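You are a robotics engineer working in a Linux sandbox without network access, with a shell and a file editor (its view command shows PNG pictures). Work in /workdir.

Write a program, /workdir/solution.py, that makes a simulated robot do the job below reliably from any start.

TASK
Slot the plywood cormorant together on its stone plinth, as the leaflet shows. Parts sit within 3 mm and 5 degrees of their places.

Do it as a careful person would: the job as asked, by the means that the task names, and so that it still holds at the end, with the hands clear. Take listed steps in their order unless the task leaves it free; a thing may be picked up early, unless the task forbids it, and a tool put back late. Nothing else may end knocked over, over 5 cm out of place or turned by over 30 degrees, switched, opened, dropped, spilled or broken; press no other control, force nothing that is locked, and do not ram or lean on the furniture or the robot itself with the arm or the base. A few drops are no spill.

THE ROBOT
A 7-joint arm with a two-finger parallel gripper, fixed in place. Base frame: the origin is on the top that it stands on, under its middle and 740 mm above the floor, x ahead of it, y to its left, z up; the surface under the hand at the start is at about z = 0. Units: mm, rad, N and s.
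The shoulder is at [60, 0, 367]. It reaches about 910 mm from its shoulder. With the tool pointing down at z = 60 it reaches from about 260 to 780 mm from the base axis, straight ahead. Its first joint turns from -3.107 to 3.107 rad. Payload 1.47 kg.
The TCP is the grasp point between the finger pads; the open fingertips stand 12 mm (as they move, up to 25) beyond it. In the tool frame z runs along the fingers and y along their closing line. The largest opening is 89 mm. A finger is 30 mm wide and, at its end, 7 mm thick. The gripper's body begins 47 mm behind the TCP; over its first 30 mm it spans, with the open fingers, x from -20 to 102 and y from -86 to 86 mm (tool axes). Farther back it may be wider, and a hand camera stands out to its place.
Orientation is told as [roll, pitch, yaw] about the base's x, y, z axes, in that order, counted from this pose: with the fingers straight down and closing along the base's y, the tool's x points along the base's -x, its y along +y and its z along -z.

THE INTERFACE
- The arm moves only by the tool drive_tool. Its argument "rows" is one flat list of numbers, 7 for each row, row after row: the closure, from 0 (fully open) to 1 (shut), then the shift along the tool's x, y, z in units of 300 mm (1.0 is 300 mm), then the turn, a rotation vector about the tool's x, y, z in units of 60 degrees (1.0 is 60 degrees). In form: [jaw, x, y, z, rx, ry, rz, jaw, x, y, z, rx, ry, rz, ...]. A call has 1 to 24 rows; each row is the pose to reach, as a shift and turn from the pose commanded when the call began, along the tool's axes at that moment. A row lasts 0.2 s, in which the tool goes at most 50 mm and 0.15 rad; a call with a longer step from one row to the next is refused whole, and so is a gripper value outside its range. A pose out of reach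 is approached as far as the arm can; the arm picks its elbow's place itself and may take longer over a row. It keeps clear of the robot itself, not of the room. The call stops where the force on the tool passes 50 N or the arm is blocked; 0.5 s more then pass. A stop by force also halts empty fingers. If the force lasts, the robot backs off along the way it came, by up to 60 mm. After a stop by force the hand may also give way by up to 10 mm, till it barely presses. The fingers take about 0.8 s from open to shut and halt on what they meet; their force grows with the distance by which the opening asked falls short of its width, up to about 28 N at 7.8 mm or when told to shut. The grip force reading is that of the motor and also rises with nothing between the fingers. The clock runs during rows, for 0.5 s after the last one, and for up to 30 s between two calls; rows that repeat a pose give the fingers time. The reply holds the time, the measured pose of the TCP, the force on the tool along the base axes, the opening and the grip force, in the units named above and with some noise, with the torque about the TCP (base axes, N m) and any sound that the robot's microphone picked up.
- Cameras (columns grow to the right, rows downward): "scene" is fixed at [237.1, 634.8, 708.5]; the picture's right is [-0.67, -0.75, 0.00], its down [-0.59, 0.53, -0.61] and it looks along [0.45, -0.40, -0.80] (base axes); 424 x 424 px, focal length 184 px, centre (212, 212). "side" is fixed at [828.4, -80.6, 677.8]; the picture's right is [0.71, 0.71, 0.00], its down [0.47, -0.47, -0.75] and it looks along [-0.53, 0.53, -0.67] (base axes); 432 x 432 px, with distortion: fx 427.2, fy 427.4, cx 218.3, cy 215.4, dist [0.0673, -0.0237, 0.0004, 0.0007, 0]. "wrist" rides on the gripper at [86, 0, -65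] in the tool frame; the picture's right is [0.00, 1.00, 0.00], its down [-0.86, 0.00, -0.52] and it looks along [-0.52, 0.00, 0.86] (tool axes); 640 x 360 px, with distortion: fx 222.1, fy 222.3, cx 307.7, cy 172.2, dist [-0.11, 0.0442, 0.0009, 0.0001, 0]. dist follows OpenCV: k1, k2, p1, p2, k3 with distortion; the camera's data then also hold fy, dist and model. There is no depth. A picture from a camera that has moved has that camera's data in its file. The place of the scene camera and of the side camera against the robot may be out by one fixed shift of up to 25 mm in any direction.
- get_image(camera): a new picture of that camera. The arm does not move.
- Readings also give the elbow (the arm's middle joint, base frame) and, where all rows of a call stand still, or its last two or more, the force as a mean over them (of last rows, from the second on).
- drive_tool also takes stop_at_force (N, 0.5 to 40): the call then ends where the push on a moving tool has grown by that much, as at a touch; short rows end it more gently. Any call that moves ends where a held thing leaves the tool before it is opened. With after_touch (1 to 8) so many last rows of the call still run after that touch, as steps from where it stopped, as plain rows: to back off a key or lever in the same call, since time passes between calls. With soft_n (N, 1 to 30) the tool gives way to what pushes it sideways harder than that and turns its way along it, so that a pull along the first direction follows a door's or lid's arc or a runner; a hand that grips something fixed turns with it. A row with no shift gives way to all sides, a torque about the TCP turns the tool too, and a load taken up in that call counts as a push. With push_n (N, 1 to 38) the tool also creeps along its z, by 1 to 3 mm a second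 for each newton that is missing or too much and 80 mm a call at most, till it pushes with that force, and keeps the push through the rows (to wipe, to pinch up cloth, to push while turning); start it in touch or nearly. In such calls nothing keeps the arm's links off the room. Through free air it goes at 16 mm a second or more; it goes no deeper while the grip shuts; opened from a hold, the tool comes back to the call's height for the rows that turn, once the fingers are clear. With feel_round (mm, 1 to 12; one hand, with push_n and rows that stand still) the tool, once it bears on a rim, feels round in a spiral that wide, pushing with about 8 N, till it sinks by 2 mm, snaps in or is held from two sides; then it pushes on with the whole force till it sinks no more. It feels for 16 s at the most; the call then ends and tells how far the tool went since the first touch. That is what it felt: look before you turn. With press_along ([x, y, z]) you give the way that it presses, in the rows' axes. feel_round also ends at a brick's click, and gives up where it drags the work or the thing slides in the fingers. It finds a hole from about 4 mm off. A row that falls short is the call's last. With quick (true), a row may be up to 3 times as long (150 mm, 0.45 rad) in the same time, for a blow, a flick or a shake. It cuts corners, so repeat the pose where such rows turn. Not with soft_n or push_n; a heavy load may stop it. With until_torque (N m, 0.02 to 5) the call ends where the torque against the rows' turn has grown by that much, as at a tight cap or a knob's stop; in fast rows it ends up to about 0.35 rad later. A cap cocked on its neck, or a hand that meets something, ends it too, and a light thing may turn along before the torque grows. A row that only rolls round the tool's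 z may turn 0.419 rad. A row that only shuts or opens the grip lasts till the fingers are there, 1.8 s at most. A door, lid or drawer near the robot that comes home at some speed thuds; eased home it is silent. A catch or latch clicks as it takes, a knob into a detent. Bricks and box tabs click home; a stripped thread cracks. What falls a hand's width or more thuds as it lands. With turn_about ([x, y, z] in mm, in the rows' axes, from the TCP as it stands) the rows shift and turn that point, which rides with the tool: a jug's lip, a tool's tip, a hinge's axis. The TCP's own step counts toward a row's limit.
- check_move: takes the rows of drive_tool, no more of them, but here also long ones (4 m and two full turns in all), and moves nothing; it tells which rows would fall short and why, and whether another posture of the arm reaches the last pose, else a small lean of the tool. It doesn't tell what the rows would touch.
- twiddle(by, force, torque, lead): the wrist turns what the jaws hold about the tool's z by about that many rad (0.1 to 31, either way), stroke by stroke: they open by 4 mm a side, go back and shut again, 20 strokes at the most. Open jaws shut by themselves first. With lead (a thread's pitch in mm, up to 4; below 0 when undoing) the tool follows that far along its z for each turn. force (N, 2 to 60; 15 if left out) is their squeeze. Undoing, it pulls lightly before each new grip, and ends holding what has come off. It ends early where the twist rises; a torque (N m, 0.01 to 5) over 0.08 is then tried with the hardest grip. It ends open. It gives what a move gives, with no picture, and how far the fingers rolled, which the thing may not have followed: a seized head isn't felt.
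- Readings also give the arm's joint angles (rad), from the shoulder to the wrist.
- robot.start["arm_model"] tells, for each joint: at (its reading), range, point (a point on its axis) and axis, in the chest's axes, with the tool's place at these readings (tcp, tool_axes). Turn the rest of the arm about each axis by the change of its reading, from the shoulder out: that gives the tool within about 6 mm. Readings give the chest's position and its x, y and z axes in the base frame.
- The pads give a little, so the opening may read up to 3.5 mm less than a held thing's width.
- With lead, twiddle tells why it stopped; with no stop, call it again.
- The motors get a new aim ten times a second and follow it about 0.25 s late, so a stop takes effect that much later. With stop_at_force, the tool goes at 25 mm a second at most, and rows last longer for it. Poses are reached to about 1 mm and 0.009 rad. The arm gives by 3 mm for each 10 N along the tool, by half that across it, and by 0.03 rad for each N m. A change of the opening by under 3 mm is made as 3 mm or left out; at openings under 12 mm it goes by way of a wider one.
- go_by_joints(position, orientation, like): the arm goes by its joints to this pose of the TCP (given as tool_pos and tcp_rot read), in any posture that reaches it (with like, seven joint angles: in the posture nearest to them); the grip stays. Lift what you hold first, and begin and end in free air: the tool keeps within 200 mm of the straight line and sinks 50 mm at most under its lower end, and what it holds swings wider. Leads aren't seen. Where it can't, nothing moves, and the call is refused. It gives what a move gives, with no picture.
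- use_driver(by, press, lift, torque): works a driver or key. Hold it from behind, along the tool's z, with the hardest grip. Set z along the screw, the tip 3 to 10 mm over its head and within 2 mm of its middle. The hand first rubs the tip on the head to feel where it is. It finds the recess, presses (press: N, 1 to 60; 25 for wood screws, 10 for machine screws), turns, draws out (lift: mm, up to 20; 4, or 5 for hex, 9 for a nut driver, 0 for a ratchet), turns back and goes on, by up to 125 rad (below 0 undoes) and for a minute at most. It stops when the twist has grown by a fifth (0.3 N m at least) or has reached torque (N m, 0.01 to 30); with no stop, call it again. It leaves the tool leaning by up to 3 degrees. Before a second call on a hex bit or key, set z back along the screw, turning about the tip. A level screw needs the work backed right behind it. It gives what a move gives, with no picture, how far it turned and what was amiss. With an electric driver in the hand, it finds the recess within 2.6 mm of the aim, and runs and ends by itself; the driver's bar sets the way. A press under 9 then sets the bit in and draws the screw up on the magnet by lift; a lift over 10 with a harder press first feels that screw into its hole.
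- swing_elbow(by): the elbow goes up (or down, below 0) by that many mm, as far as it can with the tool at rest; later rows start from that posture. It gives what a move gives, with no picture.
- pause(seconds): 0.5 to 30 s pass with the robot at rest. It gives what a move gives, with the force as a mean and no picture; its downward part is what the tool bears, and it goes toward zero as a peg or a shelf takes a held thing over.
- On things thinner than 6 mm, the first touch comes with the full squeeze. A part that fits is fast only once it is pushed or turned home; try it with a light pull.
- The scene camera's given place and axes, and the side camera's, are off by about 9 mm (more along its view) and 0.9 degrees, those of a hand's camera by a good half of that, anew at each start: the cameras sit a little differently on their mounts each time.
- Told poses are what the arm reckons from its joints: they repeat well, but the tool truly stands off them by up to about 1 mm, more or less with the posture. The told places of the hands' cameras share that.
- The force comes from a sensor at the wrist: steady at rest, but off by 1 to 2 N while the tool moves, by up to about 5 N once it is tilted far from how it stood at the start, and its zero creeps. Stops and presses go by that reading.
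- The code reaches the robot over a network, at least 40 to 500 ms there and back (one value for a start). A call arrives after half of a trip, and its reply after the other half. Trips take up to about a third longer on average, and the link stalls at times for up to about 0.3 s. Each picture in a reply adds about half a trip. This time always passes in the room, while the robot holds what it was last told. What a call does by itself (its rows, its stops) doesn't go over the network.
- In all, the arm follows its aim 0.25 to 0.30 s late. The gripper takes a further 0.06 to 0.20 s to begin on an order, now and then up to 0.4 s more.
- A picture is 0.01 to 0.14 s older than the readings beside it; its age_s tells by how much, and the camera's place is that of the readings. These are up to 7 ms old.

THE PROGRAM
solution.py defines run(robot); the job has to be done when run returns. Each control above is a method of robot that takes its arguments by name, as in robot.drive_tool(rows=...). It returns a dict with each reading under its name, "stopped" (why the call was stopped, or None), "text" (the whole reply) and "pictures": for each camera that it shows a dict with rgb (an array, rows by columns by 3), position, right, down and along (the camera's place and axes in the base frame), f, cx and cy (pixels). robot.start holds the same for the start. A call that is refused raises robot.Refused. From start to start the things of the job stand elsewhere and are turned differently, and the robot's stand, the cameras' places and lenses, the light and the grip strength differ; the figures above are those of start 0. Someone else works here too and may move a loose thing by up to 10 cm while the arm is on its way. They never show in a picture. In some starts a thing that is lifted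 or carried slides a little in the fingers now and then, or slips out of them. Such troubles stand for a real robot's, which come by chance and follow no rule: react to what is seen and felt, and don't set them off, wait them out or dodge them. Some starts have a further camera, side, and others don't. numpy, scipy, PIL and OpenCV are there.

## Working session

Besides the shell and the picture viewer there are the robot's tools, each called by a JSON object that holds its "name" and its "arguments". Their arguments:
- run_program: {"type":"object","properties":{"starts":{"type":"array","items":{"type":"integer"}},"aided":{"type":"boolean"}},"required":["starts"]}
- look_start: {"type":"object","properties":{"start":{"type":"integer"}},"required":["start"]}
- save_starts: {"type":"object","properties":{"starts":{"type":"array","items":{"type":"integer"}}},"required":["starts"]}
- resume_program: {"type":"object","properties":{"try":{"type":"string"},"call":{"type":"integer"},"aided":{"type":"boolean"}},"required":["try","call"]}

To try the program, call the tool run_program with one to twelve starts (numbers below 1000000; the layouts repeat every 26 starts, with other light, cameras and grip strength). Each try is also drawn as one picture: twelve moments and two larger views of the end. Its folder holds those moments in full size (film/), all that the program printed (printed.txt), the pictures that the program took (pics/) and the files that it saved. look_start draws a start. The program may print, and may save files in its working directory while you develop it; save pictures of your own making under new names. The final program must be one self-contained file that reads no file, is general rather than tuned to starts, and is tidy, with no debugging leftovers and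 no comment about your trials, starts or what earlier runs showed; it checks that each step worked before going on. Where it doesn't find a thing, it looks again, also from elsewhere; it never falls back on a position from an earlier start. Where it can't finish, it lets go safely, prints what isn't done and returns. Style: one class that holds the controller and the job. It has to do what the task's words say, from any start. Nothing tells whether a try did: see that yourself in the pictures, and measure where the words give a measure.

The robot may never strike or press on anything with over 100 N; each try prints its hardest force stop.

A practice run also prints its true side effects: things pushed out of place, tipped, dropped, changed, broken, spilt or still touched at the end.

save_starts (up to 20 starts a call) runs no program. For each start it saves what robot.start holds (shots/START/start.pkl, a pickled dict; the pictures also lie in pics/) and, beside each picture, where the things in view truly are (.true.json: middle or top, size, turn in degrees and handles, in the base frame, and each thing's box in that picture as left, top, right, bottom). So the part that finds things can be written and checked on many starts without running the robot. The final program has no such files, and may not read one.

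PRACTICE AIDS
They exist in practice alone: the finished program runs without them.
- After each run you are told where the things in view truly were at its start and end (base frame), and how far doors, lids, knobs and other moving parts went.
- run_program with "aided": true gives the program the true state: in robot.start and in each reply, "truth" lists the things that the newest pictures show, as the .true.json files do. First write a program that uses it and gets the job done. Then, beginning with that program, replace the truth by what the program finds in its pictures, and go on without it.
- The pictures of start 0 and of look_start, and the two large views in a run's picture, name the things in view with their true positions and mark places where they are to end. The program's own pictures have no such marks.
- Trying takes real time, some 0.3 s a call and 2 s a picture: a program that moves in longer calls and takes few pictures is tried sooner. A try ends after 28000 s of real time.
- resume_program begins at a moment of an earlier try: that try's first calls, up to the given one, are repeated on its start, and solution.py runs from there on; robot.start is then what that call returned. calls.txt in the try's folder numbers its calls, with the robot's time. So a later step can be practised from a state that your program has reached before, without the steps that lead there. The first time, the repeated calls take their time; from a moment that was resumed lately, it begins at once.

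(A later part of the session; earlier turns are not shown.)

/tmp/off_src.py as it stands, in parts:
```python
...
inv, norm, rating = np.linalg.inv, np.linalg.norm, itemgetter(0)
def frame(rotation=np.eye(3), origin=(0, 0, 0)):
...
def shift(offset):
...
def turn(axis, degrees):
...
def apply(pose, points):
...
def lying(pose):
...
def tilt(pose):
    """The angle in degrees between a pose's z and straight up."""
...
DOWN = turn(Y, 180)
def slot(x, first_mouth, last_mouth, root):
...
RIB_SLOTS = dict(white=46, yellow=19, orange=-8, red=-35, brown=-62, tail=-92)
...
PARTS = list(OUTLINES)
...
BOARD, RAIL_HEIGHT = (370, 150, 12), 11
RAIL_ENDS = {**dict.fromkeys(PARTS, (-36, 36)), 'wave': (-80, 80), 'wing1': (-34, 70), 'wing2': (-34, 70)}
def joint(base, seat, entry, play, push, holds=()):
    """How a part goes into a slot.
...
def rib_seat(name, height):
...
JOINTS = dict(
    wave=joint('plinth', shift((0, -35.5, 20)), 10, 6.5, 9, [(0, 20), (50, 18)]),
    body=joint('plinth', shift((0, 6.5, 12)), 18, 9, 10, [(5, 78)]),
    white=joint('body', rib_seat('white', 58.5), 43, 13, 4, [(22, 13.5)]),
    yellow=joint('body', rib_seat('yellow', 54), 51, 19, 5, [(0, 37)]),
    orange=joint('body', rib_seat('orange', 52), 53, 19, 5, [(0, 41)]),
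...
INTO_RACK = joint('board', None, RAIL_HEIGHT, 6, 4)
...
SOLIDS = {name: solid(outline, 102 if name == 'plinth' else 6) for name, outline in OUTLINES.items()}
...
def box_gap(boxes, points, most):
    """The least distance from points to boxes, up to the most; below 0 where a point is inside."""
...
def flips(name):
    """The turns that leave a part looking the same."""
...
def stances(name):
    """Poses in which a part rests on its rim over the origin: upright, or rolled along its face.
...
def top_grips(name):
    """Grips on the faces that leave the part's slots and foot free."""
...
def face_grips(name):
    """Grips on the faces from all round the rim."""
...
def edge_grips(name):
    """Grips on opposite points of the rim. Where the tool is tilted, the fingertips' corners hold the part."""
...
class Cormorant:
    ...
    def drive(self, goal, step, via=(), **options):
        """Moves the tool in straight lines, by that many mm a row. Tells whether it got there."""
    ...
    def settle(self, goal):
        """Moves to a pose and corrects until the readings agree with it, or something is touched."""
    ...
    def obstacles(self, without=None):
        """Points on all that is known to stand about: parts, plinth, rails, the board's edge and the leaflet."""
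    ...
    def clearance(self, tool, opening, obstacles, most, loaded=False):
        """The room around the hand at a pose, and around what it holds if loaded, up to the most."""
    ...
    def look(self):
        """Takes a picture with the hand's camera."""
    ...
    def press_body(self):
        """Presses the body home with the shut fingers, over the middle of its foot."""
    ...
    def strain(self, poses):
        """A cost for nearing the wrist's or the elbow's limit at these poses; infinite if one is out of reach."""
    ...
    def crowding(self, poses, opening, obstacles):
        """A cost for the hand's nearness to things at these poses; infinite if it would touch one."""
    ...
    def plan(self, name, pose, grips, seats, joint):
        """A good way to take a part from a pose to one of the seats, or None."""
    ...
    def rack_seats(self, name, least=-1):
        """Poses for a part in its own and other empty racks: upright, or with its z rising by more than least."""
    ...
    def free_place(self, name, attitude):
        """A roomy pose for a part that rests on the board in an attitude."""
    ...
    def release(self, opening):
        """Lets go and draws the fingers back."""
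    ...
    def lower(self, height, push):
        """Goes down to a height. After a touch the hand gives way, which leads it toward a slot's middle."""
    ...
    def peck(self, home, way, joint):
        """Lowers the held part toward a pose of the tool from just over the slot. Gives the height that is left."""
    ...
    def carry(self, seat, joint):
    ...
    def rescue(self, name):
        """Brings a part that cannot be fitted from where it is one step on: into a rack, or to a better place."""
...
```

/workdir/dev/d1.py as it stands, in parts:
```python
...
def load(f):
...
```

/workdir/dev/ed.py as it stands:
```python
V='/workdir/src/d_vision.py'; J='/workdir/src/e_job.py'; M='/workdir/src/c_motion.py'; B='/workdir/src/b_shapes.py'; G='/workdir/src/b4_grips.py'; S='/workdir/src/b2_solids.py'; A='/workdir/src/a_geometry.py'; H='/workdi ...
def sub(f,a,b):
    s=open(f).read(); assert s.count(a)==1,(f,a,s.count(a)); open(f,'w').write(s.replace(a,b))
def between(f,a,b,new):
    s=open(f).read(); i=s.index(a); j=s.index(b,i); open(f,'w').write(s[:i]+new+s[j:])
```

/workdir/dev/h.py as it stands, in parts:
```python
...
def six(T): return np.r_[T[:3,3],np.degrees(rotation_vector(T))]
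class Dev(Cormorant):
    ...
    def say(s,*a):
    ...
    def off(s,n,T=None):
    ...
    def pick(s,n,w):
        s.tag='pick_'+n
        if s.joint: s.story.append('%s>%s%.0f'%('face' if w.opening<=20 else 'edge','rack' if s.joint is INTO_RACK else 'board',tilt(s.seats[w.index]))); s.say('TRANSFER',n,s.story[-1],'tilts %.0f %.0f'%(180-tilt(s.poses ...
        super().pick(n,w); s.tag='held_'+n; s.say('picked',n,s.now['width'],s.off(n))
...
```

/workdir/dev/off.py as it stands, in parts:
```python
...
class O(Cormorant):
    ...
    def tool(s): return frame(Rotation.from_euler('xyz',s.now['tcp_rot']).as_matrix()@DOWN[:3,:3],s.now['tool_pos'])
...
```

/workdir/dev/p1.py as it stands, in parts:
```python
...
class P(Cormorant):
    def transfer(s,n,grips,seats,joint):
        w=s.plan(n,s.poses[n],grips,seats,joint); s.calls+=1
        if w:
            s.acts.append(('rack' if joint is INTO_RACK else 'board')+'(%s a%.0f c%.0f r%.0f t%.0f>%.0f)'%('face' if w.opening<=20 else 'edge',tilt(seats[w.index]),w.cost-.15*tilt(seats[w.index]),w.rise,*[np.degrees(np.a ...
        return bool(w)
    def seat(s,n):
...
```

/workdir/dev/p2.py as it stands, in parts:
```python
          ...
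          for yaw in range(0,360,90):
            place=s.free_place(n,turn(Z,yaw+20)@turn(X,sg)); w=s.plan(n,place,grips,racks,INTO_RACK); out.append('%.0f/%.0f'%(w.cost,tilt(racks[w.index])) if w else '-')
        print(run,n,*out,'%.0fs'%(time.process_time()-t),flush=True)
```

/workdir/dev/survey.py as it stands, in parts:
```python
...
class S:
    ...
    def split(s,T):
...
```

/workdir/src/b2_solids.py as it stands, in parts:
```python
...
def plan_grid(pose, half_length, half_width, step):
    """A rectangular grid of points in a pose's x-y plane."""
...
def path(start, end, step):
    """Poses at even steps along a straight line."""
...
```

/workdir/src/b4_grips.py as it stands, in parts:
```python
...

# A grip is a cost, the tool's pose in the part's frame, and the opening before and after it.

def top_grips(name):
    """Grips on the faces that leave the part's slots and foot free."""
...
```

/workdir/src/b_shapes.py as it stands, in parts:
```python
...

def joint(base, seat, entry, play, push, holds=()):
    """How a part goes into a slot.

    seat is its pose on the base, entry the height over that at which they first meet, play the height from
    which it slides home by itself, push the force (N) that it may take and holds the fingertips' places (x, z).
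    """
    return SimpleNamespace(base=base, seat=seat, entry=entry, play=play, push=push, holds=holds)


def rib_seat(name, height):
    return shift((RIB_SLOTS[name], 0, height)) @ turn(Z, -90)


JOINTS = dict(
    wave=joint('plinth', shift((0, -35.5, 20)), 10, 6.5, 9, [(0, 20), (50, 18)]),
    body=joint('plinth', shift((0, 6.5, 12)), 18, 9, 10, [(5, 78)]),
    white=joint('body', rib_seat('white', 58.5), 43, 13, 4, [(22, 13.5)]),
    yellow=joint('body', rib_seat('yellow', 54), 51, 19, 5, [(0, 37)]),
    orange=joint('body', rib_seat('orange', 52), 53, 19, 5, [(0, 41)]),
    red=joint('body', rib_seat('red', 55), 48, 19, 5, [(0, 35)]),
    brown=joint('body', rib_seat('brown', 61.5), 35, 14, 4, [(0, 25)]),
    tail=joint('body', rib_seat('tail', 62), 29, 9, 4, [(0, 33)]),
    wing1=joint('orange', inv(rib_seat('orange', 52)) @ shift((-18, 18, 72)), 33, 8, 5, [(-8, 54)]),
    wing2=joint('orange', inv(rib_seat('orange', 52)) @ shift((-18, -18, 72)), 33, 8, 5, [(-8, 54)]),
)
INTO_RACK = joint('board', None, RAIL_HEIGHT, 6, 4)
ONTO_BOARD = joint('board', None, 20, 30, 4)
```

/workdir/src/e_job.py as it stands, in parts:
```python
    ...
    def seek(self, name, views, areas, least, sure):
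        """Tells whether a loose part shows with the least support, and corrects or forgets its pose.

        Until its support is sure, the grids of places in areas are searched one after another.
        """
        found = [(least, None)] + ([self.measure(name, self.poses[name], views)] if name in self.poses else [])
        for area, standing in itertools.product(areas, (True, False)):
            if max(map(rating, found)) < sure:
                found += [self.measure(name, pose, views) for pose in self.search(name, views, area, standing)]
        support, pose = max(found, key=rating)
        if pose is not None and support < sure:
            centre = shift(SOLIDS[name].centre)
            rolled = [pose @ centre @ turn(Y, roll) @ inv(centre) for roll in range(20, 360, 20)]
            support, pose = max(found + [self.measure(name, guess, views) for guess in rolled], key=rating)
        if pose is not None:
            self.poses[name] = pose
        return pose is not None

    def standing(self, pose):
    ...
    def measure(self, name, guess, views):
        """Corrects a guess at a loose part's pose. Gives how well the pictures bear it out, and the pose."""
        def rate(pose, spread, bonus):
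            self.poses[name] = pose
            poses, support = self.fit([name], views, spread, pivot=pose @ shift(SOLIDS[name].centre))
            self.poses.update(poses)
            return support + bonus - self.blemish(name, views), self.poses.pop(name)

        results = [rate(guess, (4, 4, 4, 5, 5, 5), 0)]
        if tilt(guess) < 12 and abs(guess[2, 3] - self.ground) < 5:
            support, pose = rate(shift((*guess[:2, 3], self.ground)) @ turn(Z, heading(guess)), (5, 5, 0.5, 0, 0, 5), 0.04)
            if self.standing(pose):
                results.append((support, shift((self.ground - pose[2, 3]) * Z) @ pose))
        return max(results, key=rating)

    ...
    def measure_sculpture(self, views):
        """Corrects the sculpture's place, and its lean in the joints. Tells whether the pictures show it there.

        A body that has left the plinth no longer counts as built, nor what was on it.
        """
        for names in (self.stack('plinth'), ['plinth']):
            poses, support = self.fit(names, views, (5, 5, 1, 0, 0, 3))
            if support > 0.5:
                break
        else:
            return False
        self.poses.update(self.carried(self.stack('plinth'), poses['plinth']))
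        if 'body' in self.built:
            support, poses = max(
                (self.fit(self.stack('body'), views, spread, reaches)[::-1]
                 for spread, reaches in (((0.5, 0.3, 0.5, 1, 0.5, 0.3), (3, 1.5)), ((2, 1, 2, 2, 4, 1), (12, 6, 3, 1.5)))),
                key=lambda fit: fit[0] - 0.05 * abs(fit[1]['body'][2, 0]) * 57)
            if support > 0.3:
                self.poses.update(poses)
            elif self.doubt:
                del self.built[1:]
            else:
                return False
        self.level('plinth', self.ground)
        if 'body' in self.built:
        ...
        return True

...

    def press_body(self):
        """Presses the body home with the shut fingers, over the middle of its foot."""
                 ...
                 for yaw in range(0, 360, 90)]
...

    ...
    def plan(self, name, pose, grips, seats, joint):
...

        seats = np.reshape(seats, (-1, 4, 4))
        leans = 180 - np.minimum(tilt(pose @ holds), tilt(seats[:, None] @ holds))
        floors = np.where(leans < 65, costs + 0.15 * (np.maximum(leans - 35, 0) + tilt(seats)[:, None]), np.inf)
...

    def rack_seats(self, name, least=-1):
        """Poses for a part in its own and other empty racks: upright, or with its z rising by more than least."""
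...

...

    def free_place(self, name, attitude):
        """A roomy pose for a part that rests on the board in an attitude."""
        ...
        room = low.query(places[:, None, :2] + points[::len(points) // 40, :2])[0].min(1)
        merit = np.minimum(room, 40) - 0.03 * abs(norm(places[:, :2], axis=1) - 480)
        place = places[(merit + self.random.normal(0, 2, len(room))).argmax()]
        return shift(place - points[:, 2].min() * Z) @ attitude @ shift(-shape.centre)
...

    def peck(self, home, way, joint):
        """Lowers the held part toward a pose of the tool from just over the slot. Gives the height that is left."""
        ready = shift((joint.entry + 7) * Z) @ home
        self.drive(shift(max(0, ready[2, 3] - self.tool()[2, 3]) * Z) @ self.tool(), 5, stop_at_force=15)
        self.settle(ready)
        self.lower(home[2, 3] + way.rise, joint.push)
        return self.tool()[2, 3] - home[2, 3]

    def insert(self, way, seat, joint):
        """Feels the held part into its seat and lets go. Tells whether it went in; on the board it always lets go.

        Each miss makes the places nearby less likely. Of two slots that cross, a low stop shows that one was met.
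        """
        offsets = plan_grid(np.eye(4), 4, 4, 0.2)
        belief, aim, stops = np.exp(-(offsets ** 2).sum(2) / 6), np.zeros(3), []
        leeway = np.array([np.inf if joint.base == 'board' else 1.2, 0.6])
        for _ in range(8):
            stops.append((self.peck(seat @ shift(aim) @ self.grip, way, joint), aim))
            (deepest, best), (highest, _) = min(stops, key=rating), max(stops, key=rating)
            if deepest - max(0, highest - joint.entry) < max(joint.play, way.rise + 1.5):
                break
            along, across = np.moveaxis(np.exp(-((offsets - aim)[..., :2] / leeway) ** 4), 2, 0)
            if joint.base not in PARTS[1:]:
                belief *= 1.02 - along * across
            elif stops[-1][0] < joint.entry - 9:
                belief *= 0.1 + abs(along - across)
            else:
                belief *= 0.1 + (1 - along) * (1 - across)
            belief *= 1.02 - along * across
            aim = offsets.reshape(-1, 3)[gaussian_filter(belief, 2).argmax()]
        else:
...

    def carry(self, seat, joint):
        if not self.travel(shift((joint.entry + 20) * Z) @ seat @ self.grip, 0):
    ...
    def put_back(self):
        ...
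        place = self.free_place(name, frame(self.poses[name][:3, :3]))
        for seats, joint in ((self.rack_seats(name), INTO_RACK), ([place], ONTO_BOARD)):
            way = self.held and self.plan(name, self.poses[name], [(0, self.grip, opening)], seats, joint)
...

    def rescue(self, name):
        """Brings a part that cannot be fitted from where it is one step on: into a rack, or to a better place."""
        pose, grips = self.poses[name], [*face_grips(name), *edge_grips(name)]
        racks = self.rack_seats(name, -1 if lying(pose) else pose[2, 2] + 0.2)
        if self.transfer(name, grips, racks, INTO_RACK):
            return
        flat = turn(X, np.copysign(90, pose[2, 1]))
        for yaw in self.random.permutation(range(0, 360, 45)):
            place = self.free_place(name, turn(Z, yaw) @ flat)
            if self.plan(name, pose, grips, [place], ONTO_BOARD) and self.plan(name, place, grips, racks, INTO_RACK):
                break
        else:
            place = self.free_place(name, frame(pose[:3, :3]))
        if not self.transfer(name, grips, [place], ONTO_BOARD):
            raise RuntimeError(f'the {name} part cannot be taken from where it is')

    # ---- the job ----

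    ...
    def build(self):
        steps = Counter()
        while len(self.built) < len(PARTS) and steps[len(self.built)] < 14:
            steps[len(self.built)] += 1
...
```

```bash
cd /workdir && cp -r src tmp/src_bak2 && cd dev && python - <<'E'
from ed import *
between(B,'def joint(','def rib_seat','''def joint(base, seat, entry, play, push, leeway, holds=()):
    """How a part goes into a slot.

    seat is its pose on the base, entry the height over that at which they first meet, play the height from
    which it slides home by itself, push the force (N) that it may take, leeway how far it may be off along and
    across its face, and holds the fingertips' places (x, z).
    """
    return SimpleNamespace(base=base, seat=seat, entry=entry, play=play, push=push, leeway=np.array(leeway),
                           holds=holds)


''')
between(B,'JOINTS = dict(','INTO_RACK','''JOINTS = dict(
    wave=joint('plinth', shift((0, -35.5, 20)), 10, 6.5, 9, (0.9, 0.6), [(0, 20), (50, 18)]),
    body=joint('plinth', shift((0, 6.5, 12)), 18, 11, 10, (0.9, 0.6), [(5, 78)]),
    white=joint('body', rib_seat('white', 58.5), 43, 16, 4, (1, 1.6), [(22, 13.5)]),
    yellow=joint('body', rib_seat('yellow', 54), 51, 20.5, 5, (1, 1.6), [(0, 37)]),
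    orange=joint('body', rib_seat('orange', 52), 53, 21, 5, (1, 1.6), [(0, 41)]),
    red=joint('body', rib_seat('red', 55), 48, 19.5, 5, (1, 1.6), [(0, 35)]),
    brown=joint('body', rib_seat('brown', 61.5), 35, 14, 4, (1, 1.6), [(0, 25)]),
    tail=joint('body', rib_seat('tail', 62), 29, 9, 4, (0.9, 1), [(0, 33)]),
    wing1=joint('orange', inv(rib_seat('orange', 52)) @ shift((-18, 18, 72)), 33, 9, 5, (0.9, 0.7), [(-8, 54)]),
    wing2=joint('orange', inv(rib_seat('orange', 52)) @ shift((-18, -18, 72)), 33, 9, 5, (0.9, 0.7), [(-8, 54)]),
)
''')
sub(B,"""INTO_RACK = joint('board', None, RAIL_HEIGHT, 6, 4)
ONTO_BOARD = joint('board', None, 20, 30, 4)
""","""INTO_RACK = joint('board', None, RAIL_HEIGHT, 6, 3, (5, 0.3))
ONTO_FOOT = joint('board', None, 0, 0, 3, ())
ONTO_FACE = joint('board', None, 20, 30, 4, ())
""")
s=open(J).read().replace('ONTO_BOARD','ONTO_FACE'); open(J,'w').write(s)
between(J,'    def peck(','    def carry(','''    def peck(self, home, way, joint):
        """Lifts the held part a little, shifts it and lowers it toward a pose of the tool.

        Tells whether it was free to shift. It is never drawn far up, since a wedged part would lift the work.
        """
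        lifted = shift(3 * Z) @ self.tool()
        free = self.drive(shift((lifted - home)[2, 3] * Z) @ home, 0.6, via=[lifted], stop_at_force=4)
        self.lower(home[2, 3] + way.rise, joint.push)
        return free

    def insert(self, way, seat, joint):
        """Feels the held part into its seat and lets go, unless it meets no slot of the sculpture at all."""
        home, aim, stops, resisted = seat @ self.grip, np.zeros(3), [], 0
        self.settle(shift((joint.entry + 7) * Z) @ home)
        self.lower(home[2, 3] + way.rise - (joint is ONTO_FOOT), joint.push)
        for pecks_left in range(12 if joint.leeway.size else 0, 0, -1):
            stops.append(((self.tool() - home)[2, 3], aim))
            (deepest, best), (highest, _) = min(stops, key=rating), max(stops, key=rating)
            slid = max(0, highest - joint.entry)
            wedged = joint.base in PARTS and len(stops) > 1 and 4 < stops[-2][0] - stops[-1][0] < 10
            if deepest - slid < max(joint.play, way.rise + 1.5) or wedged or resisted > 2:
                break
            if pecks_left == 1 and deepest > joint.entry - 4 and not resisted and joint.base != 'board':
                return False
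            aim = likeliest_offset(stops, joint.leeway) if pecks_left > 1 else best
            resisted += not self.peck(seat @ shift(aim) @ self.grip, way, joint)
        self.release(way.opening)
        return True

''')
sub(G,'''

# A grip is a cost''','''

def likeliest_offset(stops, leeway):
    """Where to try next for a slot, given the heights and offsets at which a part has stopped short.

    Of two slots that cross, a much deeper stop shows that one was met, and the higher ones that none was.
    """
    offsets = plan_grid(np.eye(4), 5, 5, 0.2)
    belief = (1 + ((offsets / (3, 2.2, 1)) ** 2).sum(2)) ** -3
    heights = np.array([height for height, _ in stops])
    for height, aim in stops:
        along, across = np.moveaxis(np.exp(-((offsets - aim)[..., :2] / leeway / 1.1) ** 4), 2, 0)
        belief *= 1.01 - along * across
        if np.ptp(heights) > 10:
            belief *= 0.05 + ((1 - along) * (1 - across) if height > heights.min() + 10 else abs(along - across))
    return offsets.reshape(-1, 3)[gaussian_filter(belief, 3 * leeway[::-1], mode='constant').argmax()]


# A grip is a cost''')
sub(J,"(5, 5, 0.5, 0, 0, 5), 0.04)","(5, 5, 0.5, 0, 0, 5), 0.15)")
sub(J,"""                    self.poses[name] = pose
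                    return
                self.poses[name] = known""","""                    self.poses[name] = self.racks[name] = pose
                    return
                self.poses[name] = known""")
sub(J,"""        if support > 0.3:
            self.poses.update(poses)
        return support > 0.3""","""        if support > 0.18:
            self.poses.update(poses)
        return support > 0.18""")
E
cat > /tmp/t.py <<'E'
import sys; sys.path.insert(0,'/workdir/dev')
from off import *
for lw in ((1,1.6),(.9,1),(.9,.7),(.9,.6),(5,.3)):
    st=[(20,np.zeros(3))]
    for k in range(11): st.append((20,likeliest_offset(st,np.array(lw))))
    print(lw,' '.join('%.1f,%.1f'%tuple(a[:2]) for h,a in st))
E
python /tmp/t.py; grep -n "plan_grid" -A4 /workdir/src/b2_solids.py | head -8
```

```text
(1, 1.6) 0.0,0.0 -1.6,0.0 1.6,0.0 0.0,1.8 0.0,-1.8 3.0,0.0 -3.0,0.0 -1.6,2.0 1.6,-2.0 1.6,2.0 -1.6,-2.0 4.4,0.0
(0.9, 1) 0.0,0.0 1.4,0.0 -1.4,0.0 0.0,-1.4 0.0,1.4 -1.6,-1.4 1.6,1.4 1.6,-1.4 -1.6,1.4 3.0,0.0 -3.0,0.0 3.0,-1.6
(0.9, 0.7) 0.0,0.0 -1.4,0.0 1.4,0.0 0.0,-1.2 0.0,1.2 -1.6,-1.2 1.6,1.2 1.6,-1.2 -1.6,1.2 -2.8,0.0 2.8,0.0 0.0,-2.2
(0.9, 0.6) 0.0,0.0 0.0,-1.0 0.0,1.0 -1.4,0.0 1.4,0.0 -1.6,-1.0 1.6,1.0 1.6,-1.0 -1.6,1.0 0.0,-2.0 0.0,2.0 -2.8,0.0
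(5, 0.3) 0.0,0.0 0.0,0.6 0.0,-0.6 0.0,-1.2 0.0,1.2 0.0,-1.8 0.0,1.8 0.0,-2.4 0.0,2.4 0.0,0.2 0.0,-0.4 0.0,0.8
40:def plan_grid(pose, half_length, half_width, step):
41-    """A rectangular grid of points in a pose's x-y plane."""
42-    x, y = np.meshgrid(np.arange(-half_length, half_length + 1, step), np.arange(-half_width, half_width + 1, step))
43-    return apply(pose, np.stack([x, y, 0 * x], -1))
44-
--
53:        x, y, _ = np.moveaxis(plan_grid(turn(Z, -yaw), radius * step, radius * step, step), -1, 0)
54-        bright, counts = (np.float32(layer) for layer in pattern(x, y))
```

```bash
cd /workdir/dev && python - <<'E'
from ed import *
between(J,'    def rack_seats(','    def free_place(','''    def stands(self, name, least=-1):
        """Seats in which a part stands upright, or with its z rising by more than least, each lot with its joint.

        They lie in the empty racks and, for the low parts, on the bare board.
        """
        def empty(rack):
            return all(norm(apply(pose, SOLIDS[other].centre)[:2] - rack[:2, 3]) > 35
                       for other, pose in self.poses.items() if other != name)

        poses = [stance for stance in stances(name) if stance[2, 2] > min(least, 0.99)]
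        racks = [rack @ shift(np.mean(RAIL_ENDS[other]) * X) for other, rack in self.racks.items()
                 if other == name or name != 'body']
        racked = [rack @ turn(Z, flip) @ pose for rack in filter(empty, racks) for flip in (0, 180) for pose in poses]
        free = [self.free_place(name, turn(Z, yaw) @ pose) for yaw in range(0, 360, 30) for pose in poses
                if name in RIB_SLOTS and tilt(pose) < 35]
        return [(racked, INTO_RACK), (free, ONTO_FOOT)]

''')
sub(J,"""        merit = np.minimum(room, 40) - 0.03 * abs(norm(places[:, :2], axis=1) - 480)
        place = places[(merit + self.random.normal(0, 2, len(room))).argmax()]""","""        merit = np.minimum(room, 20) + np.minimum(room, 50) / 2 - 0.03 * abs(norm(places[:, :2], axis=1) - 480)
        place = places[(merit + self.random.uniform(0, 15, len(room))).argmax()]""")
sub(J,"for seats, joint in ((self.rack_seats(name), INTO_RACK), ([place], ONTO_FACE)):","for seats, joint in (*self.stands(name), ([place], ONTO_FACE)):")
between(J,'    def rescue(','    # ---- the job ----','''    def rescue(self, name):
        """Brings a part that cannot be fitted from where it is one step on: onto its feet, or to a better place."""
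        pose, grips = self.poses[name], [*face_grips(name), *edge_grips(name)]
        stands = self.stands(name)[::-1] if lying(pose) else self.stands(name, pose[2, 2] + 0.2)
        if any(self.transfer(name, grips, *stand) for stand in stands):
            return
        flat = turn(X, np.copysign(90, pose[2, 1]))
        places = (self.free_place(name, turn(Z, yaw) @ flat) for yaw in self.random.permutation(range(0, 360, 15)))
        handy = (place for place in places if any(self.plan(name, place, grips, *stand) for stand in stands))
        for place in itertools.chain(itertools.islice(handy, 5), [self.free_place(name, frame(pose[:3, :3]))]):
            if self.transfer(name, grips, [place], ONTO_FACE):
                return
        raise RuntimeError(f'the {name} part cannot be taken from where it is')

''')
sub(J,"steps[len(self.built)] < 14:","steps[len(self.built)] < 24:")
sub(J,"""        seats = np.reshape(seats, (-1, 4, 4))
""","""        seats = np.reshape(seats, (-1, 4, 4))
""")
between(H,'    def peck(','    def press_body(','''    home=None
    def lower(s,z,push):
        super().lower(z,push)
        if s.home is not None and s.held:
            h=(s.tool()-s.home)[2,3]; e=inv(s.aimed)@s.tool()@inv(s.grip); s.say('peck %.1f'%h,'rise %.1f'%s.rise,'at',e[:2,3],s.off(s.held),s.note); s.note=''; s.n+=1
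    def peck(s,*a):
        s.jams+=[1]; free=super().peck(*a)
        if not free: s.full[-1]+=' R'
        return free
    def insert(s,w,seat,j):
        s.aimed=seat; s.home=seat@s.grip; s.rise=w.rise; s.note=''; s.n=0
        if j.base=='board': s.look()
        try: return super().insert(w,seat,j)
        finally:
            s.home=None
            if s.n>3: s.story.append('p%d'%s.n)
''')
sub(H,"'rack' if s.joint is INTO_RACK else 'board'","'rack' if s.joint is INTO_RACK else 'foot' if s.joint is ONTO_FOOT else 'board'")
sub('/workdir/dev/p1.py',"('rack' if joint is INTO_RACK else 'board')","('rack' if joint is INTO_RACK else 'foot' if joint is ONTO_FOOT else 'board')")
E
cat > p2.py <<'E'
from p1 import *
def state(run,n):
    L=pickle.load(open(f'/workdir/runs/{run}/log.pkl','rb')); l=[l for l in L if l[0]=='loc_'+n][0]
    st=int(run.split('start')[1]); s=P(SimpleNamespace(start=pickle.load(open(f'/workdir/shots/{st}/start.pkl','rb')))); s.__dict__.update(l[4]); s.now=l[2]; s.acts=[]; s.calls=0; s.headroom=0
    s.racks.setdefault('wave',s.poses['wave'] if 'wave' not in s.built else s.racks.get('wave'))
    s.racks={k:v for k,v in s.racks.items() if v is not None}
    return s
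if __name__=='__main__':
  for run in sys.argv[1].split(','):
    for n in sys.argv[2].split(','):
        s=state(run,n)
        for sg,yaw in ((90,20),(-90,110),(90,200)):
            s.poses[n]=s.free_place(n,turn(Z,yaw)@turn(X,sg)); s.acts=[]; t=time.process_time()
            for k in range(4):
                w=s.plan(n,s.poses[n],top_grips(n),[s.seat(n)@q for q in flips(n)],JOINTS[n])
                if w: s.acts.append('OK'); break
                try: s.rescue(n)
                except RuntimeError as e: s.acts.append('NONE'); break
            print(run[4:],n,*s.acts,'%.0fs'%(time.process_time()-t),flush=True)
E
export OMP_NUM_THREADS=1; (timeout 570 python p2.py 019_start3,019_start22 orange,white,brown,tail,body > /tmp/p0.txt 2>&1 & timeout 570 python p2.py 019_start3,019_start22 yellow,red,wing1,wave > /tmp/p1.txt 2>&1; wait); cat /tmp/p0.txt /tmp/p1.txt
```

```text
start3 orange board(edge a90 c6 r0 t25>25) foot(edge a30 c16 r0 t50>41) OK 35s
start3 orange board(edge a90 c6 r0 t25>25) board(edge a90 c5 r0 t0>0) board(edge a90 c7 r0 t25>25) foot(edge a30 c17 r0 t50>48) 63s
start3 orange board(edge a90 c6 r1 t32>32) foot(edge a0 c15 r0 t50>43) OK 31s
start3 white board(edge a90 c8 r1 t0>0) foot(edge a0 c19 r0 t56>37) OK 24s
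start3 white foot(edge a30 c25 r0 t32>58) OK 3s
start3 white board(edge a90 c7 r1 t0>0) foot(edge a30 c16 r0 t32>58) OK 24s
start3 brown rack(edge a60 c20 r5 t62>31) OK 4s
start3 brown foot(edge a30 c22 r0 t32>58) OK 2s
start3 brown board(edge a90 c10 r2 t25>25) foot(edge a30 c20 r0 t32>58) OK 14s
start3 tail rack(edge a70 c17 r2 t56>34) OK 3s
start3 tail board(edge a90 c8 r1 t0>0) rack(edge a0 c16 r2 t50>40) OK 20s
start3 tail board(edge a90 c7 r0 t0>0) foot(edge a0 c16 r0 t56>42) OK 14s
start3 body board(edge a90 c16 r14 t0>0) rack(edge a3 c13 r0 t32>62) OK 22s
start3 body rack(edge a3 c13 r0 t50>42) OK 7s
start3 body rack(edge a3 c18 r0 t50>41) OK 5s
start22 orange rack(edge a30 c16 r0 t50>40) OK 8s
start22 orange rack(edge a60 c23 r5 t62>63) OK 7s
start22 orange board(edge a90 c5 r0 t0>0) rack(edge a60 c17 r4 t56>57) OK 18s
start22 white rack(edge a30 c17 r0 t50>40) OK 4s
start22 white board(edge a90 c8 r1 t0>0) rack(edge a60 c19 r4 t56>36) OK 14s
start22 white board(edge a90 c7 r1 t0>0) rack(edge a60 c15 r1 t50>40) OK 16s
start22 brown rack(edge a30 c20 r0 t50>40) OK 4s
start22 brown board(edge a90 c9 r1 t0>0) foot(edge a30 c21 r0 t56>36) OK 11s
start22 brown board(edge a90 c8 r1 t0>0) rack(edge a30 c20 r0 t50>40) OK 26s
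start22 tail rack(edge a0 c16 r5 t50>46) OK 4s
start22 tail board(edge a90 c7 r0 t0>0) rack(edge a0 c26 r0 t50>61) OK 11s
start22 tail rack(edge a0 c26 r4 t32>59) OK 2s
start22 body rack(edge a3 c12 r0 t32>62) OK 3s
start22 body board(edge a90 c16 r0 t0>0) rack(edge a3 c22 r0 t32>61) OK 25s
start22 body rack(edge a3 c18 r0 t56>34) OK 4s
start3 yellow board(edge a90 c6 r0 t0>0) board(edge a90 c6 r0 t25>25) foot(edge a30 c14 r0 t56>37) OK 30s
start3 yellow board(edge a90 c5 r0 t0>0) board(edge a90 c7 r0 t25>25) foot(edge a30 c13 r0 t32>58) OK 30s
start3 yellow board(edge a90 c5 r0 t0>0) foot(edge a30 c15 r0 t56>37) OK 21s
start3 red board(edge a90 c7 r0 t0>0) board(edge a90 c6 r0 t0>0) foot(edge a30 c17 r0 t56>38) OK 28s
start3 red foot(edge a30 c19 r0 t50>40) OK 3s
start3 red rack(edge a60 c20 r1 t50>56) OK 5s
start3 wing1 NONE 61s
start3 wing1 board(edge a90 c25 r25 t0>0) rack(edge a5 c18 r0 t50>51) OK 31s
start3 wing1 board(edge a90 c16 r11 t25>25) rack(edge a5 c22 r0 t50>59) OK 35s
start3 wave rack(edge a90 c18 r0 t50>39) OK 3s
start3 wave rack(edge a90 c17 r0 t50>39) OK 6s
start3 wave rack(edge a90 c18 r0 t50>39) OK 3s
start22 yellow rack(edge a30 c20 r4 t50>40) OK 7s
start22 yellow board(edge a90 c8 r0 t0>0) rack(edge a60 c17 r0 t50>43) OK 24s
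start22 yellow board(edge a90 c7 r0 t0>0) foot(edge a30 c19 r0 t56>43) OK 20s
start22 red foot(edge a30 c23 r0 t32>58) OK 4s
start22 red board(edge a90 c9 r1 t25>25) rack(edge a60 c17 r0 t50>43) OK 19s
start22 red board(edge a90 c7 r0 t0>0) foot(edge a30 c20 r0 t56>43) OK 17s
start22 wing1 board(edge a90 c21 r8 t56>56) board(edge a90 c13 r0 t25>25) rack(edge a5 c19 r0 t32>64) OK 118s
start22 wing1 board(edge a90 c18 r1 t25>25) rack(edge a101 c19 r0 t32>63) OK 15s
start22 wing1 rack(edge a5 c20 r0 t56>56) OK 3s
start22 wave rack(edge a90 c16 r0 t32>58) OK 4s
start22 wave rack(edge a90 c14 r0 t32>58) OK 4s
start22 wave rack(edge a90 c29 r0 t32>59) OK 2s
```

```bash
cd /workdir/dev && cat > p3.py <<'E'
from p2 import *
for run,n in (('019_start22','yellow'),('019_start3','orange'),('019_start8','red')):
    s=state(run,n); others=s.obstacles(n); print(run,n, 'robot at',apply(inv(s.board),[0,0,0]).round())
    flat=s.free_place(n,turn(X,90)); own=apply(flat,SOLIDS[n].cloud); st=list(stances(n))[0]
    G=[(c,g,o) for c,g,o in edge_grips(n) if 180-tilt(flat@g)<52 and 180-tilt(st@g)<45 and s.clearance(shift(2*Z)@flat@g,o,own,5)>.5]
    c,g,o=min(G,key=rating); print(len(G),c,six(g@DOWN),o)
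    for what,att in (('stand',st),('flat',shift(5*Z)@turn(X,90)@shift(-SOLIDS[n].centre))):
      print(what)
      for y in range(120,-121,-40):
        row=''
        for x in range(-330,331,30):
            k=0; 
            for yaw in range(0,360,30):
                seat=s.board@shift((x,y,0))@turn(Z,yaw)@att; T=seat@g
                if box_gap(SOLIDS[n].box[None],apply(inv(seat),others),5)<3: continue
                if s.crowding([shift(h*Z)@T for h in (0,30,95)]+[T@shift(-45*Z)],o,others)==np.inf: continue
                k+=100
                if s.strain([T,shift(50*Z)@T])<np.inf: k+=1
            row+='%2d/%-2d '%(k%100,k//100) if k else '  .   '
        print('%4d'%y,row)
E
OMP_NUM_THREADS=1 timeout 550 python p3.py; python - <<'E'
import pickle,numpy as np
a=pickle.load(open('/workdir/shots/0/start.pkl','rb'))['arm_model']; print(np.round(a['range'],2).tolist())
E
```

```text
019_start22 yellow robot at [380. 331. -12.]
12 0.11395729193057019 [  0.    20.9   30.02 -31.3  -31.3  -85.99] 71.84884147105674
stand
 120  0/1    .     .     .     .     .     .     .     .     .     .     .     .     .     .     .     .     .     .     .     .    1/1   2/2  
  80   .     .     .     .     .     .     .     .     .     .     .     .     .     .     .     .     .     .     .     .     .     .    1/1  
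  40   .     .     .     .     .     .     .     .     .     .     .     .     .     .     .     .     .     .     .     .     .     .    3/3  
   0   .     .     .     .     .     .     .     .     .     .     .     .     .     .     .     .     .     .     .     .     .     .    3/3  
 -40   .     .     .     .     .     .     .     .     .     .     .     .     .     .     .     .    1/1    .     .     .     .     .    4/4  
 -80  0/1    .    0/1    .     .     .    0/1    .     .     .     .     .     .     .     .     .    1/1    .     .     .     .     .    3/3  
-120   .     .     .     .     .     .    1/1   1/2   1/4   1/3   2/3   2/3   3/3   3/3   4/4   2/2   1/1    .     .     .     .     .    1/1  
flat
 120  0/1   0/1   0/1   1/1   1/1   1/1    .     .     .     .     .     .     .     .     .     .     .     .     .     .     .     .     .   
  80   .     .     .     .     .     .     .    1/3   1/2   1/2   1/2   1/2    .     .     .     .     .    0/1    .     .     .     .     .   
  40   .     .     .     .     .     .     .     .     .     .     .     .     .     .     .     .     .     .     .     .     .     .     .   
   0   .     .     .     .     .     .     .     .     .     .     .     .     .     .     .     .     .     .     .     .     .     .     .   
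 -40   .     .     .     .     .     .     .     .     .     .     .     .     .     .     .     .     .     .     .     .     .     .    1/1  
 -80   .     .     .     .     .     .     .     .     .     .     .     .     .     .     .     .     .     .     .     .     .     .     .   
-120   .     .     .     .     .     .     .     .    0/1   0/1   0/1   1/1   1/1   1/1   1/1    .     .     .     .     .     .     .     .   
019_start3 orange robot at [-331. -380.  -14.]
17 0.3508082605309416 [  0.28  20.05  30.18 -34.06 -28.31 -84.64] 77.78282229168822
stand
 120  4/4   3/3   3/3   3/3   3/3   3/3   3/3   3/3   1/3   1/3   1/3   1/3   1/3   1/3   0/3   0/2    .     .     .     .     .     .     .   
  80  7/7   4/4   4/4   3/3   3/3   3/3   2/2    .     .     .     .     .     .     .     .     .    0/1    .     .     .    0/1   0/1   0/1  
  40  4/4    .     .     .     .     .     .     .     .     .     .     .     .     .     .     .     .     .     .     .     .     .     .   
   0  2/2    .     .     .     .     .     .     .     .     .     .     .     .     .     .     .     .     .     .     .     .     .     .   
 -40  3/3    .     .     .     .     .     .     .     .     .     .     .     .     .     .     .     .     .     .    0/1    .     .     .   
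 -80  1/1    .     .     .     .     .     .     .     .     .     .     .     .     .     .     .     .     .     .     .    0/1    .     .   
-120   .     .     .     .     .     .     .     .     .     .     .     .     .     .     .     .     .     .     .     .     .     .    0/1  
flat
 120   .     .     .     .     .     .     .     .     .     .     .     .     .     .     .     .     .     .     .     .     .     .     .   
  80  0/1   0/1   0/1   0/1   0/1   1/3   1/2    .     .     .     .     .     .     .     .     .     .     .     .     .     .     .     .   
  40   .     .     .     .     .     .     .     .     .     .     .     .     .     .     .     .     .     .     .     .     .     .     .   
   0   .     .     .     .     .     .     .     .     .     .     .     .     .     .     .     .     .     .     .     .     .     .     .   
 -40   .     .     .     .     .     .     .     .     .     .     .     .     .     .     .     .     .     .     .     .     .     .     .   
 -80   .     .     .     .     .     .     .     .     .     .     .    1/2   1/2   1/2   2/2   2/3    .     .     .     .     .     .     .   
-120   .     .     .     .     .     .     .     .     .     .     .     .     .     .     .     .     .    1/1   1/1   1/1   1/1    .     .   
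019_start8 red robot at [-320.  381.  -12.]
16 0.17002440189661794 [  0.    20.9   29.08 -31.3  -31.3  -85.99] 71.84884147105674
stand
 120  1/1    .     .     .     .     .     .     .     .     .     .     .     .     .     .     .     .     .     .     .     .    0/1   0/2  
  80   .     .     .     .     .     .     .     .     .     .     .     .     .     .     .     .     .     .     .     .     .     .    0/1  
  40   .     .     .    1/1    .     .     .     .     .     .     .     .     .     .     .     .     .     .     .     .     .     .    0/3  
   0   .     .     .     .     .     .     .     .     .     .     .     .     .     .     .     .     .     .     .     .     .     .    0/3  
 -40   .     .     .    1/1    .     .     .     .     .     .     .     .     .     .     .     .    0/1    .     .     .     .     .    0/4  
 -80  1/1    .    1/1    .     .     .    1/1    .     .     .     .     .     .     .     .     .    0/1    .     .     .     .     .    0/3  
-120   .     .     .     .     .     .    1/1   2/2   4/4   3/3   2/3   2/3   1/3   1/3   1/4   1/2   1/1    .     .     .     .     .    0/1  
flat
 120  0/1   0/1   0/1   0/1   0/1   0/1    .     .     .     .     .     .     .     .     .     .     .     .     .     .     .     .     .   
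  80   .     .     .     .     .     .     .    0/2   0/1   0/1   0/1   1/2    .     .     .     .     .    1/1    .     .     .     .     .   
  40   .     .     .     .     .     .     .     .     .     .     .     .     .     .     .     .     .     .     .     .     .     .     .   
   0   .     .     .     .     .     .     .     .     .     .     .     .     .     .     .     .     .     .     .     .     .     .     .   
 -40   .     .     .     .     .     .     .     .     .     .     .     .     .     .     .     .     .     .     .     .     .     .    0/1  
 -80   .     .     .     .     .     .     .     .     .     .     .     .     .     .     .     .     .     .     .     .     .     .     .   
-120   .     .     .     .     .     .     .     .    1/1   1/1   0/1   0/1   0/1   0/1   0/1    .     .     .     .     .     .     .     .   
[[-3.05, 3.05], [-2.02, 2.06], [-3.05, 3.05], [-0.05, 3.16], [-3.05, 3.05], [-1.66, 3.11], [-3.05, 3.05]]
```

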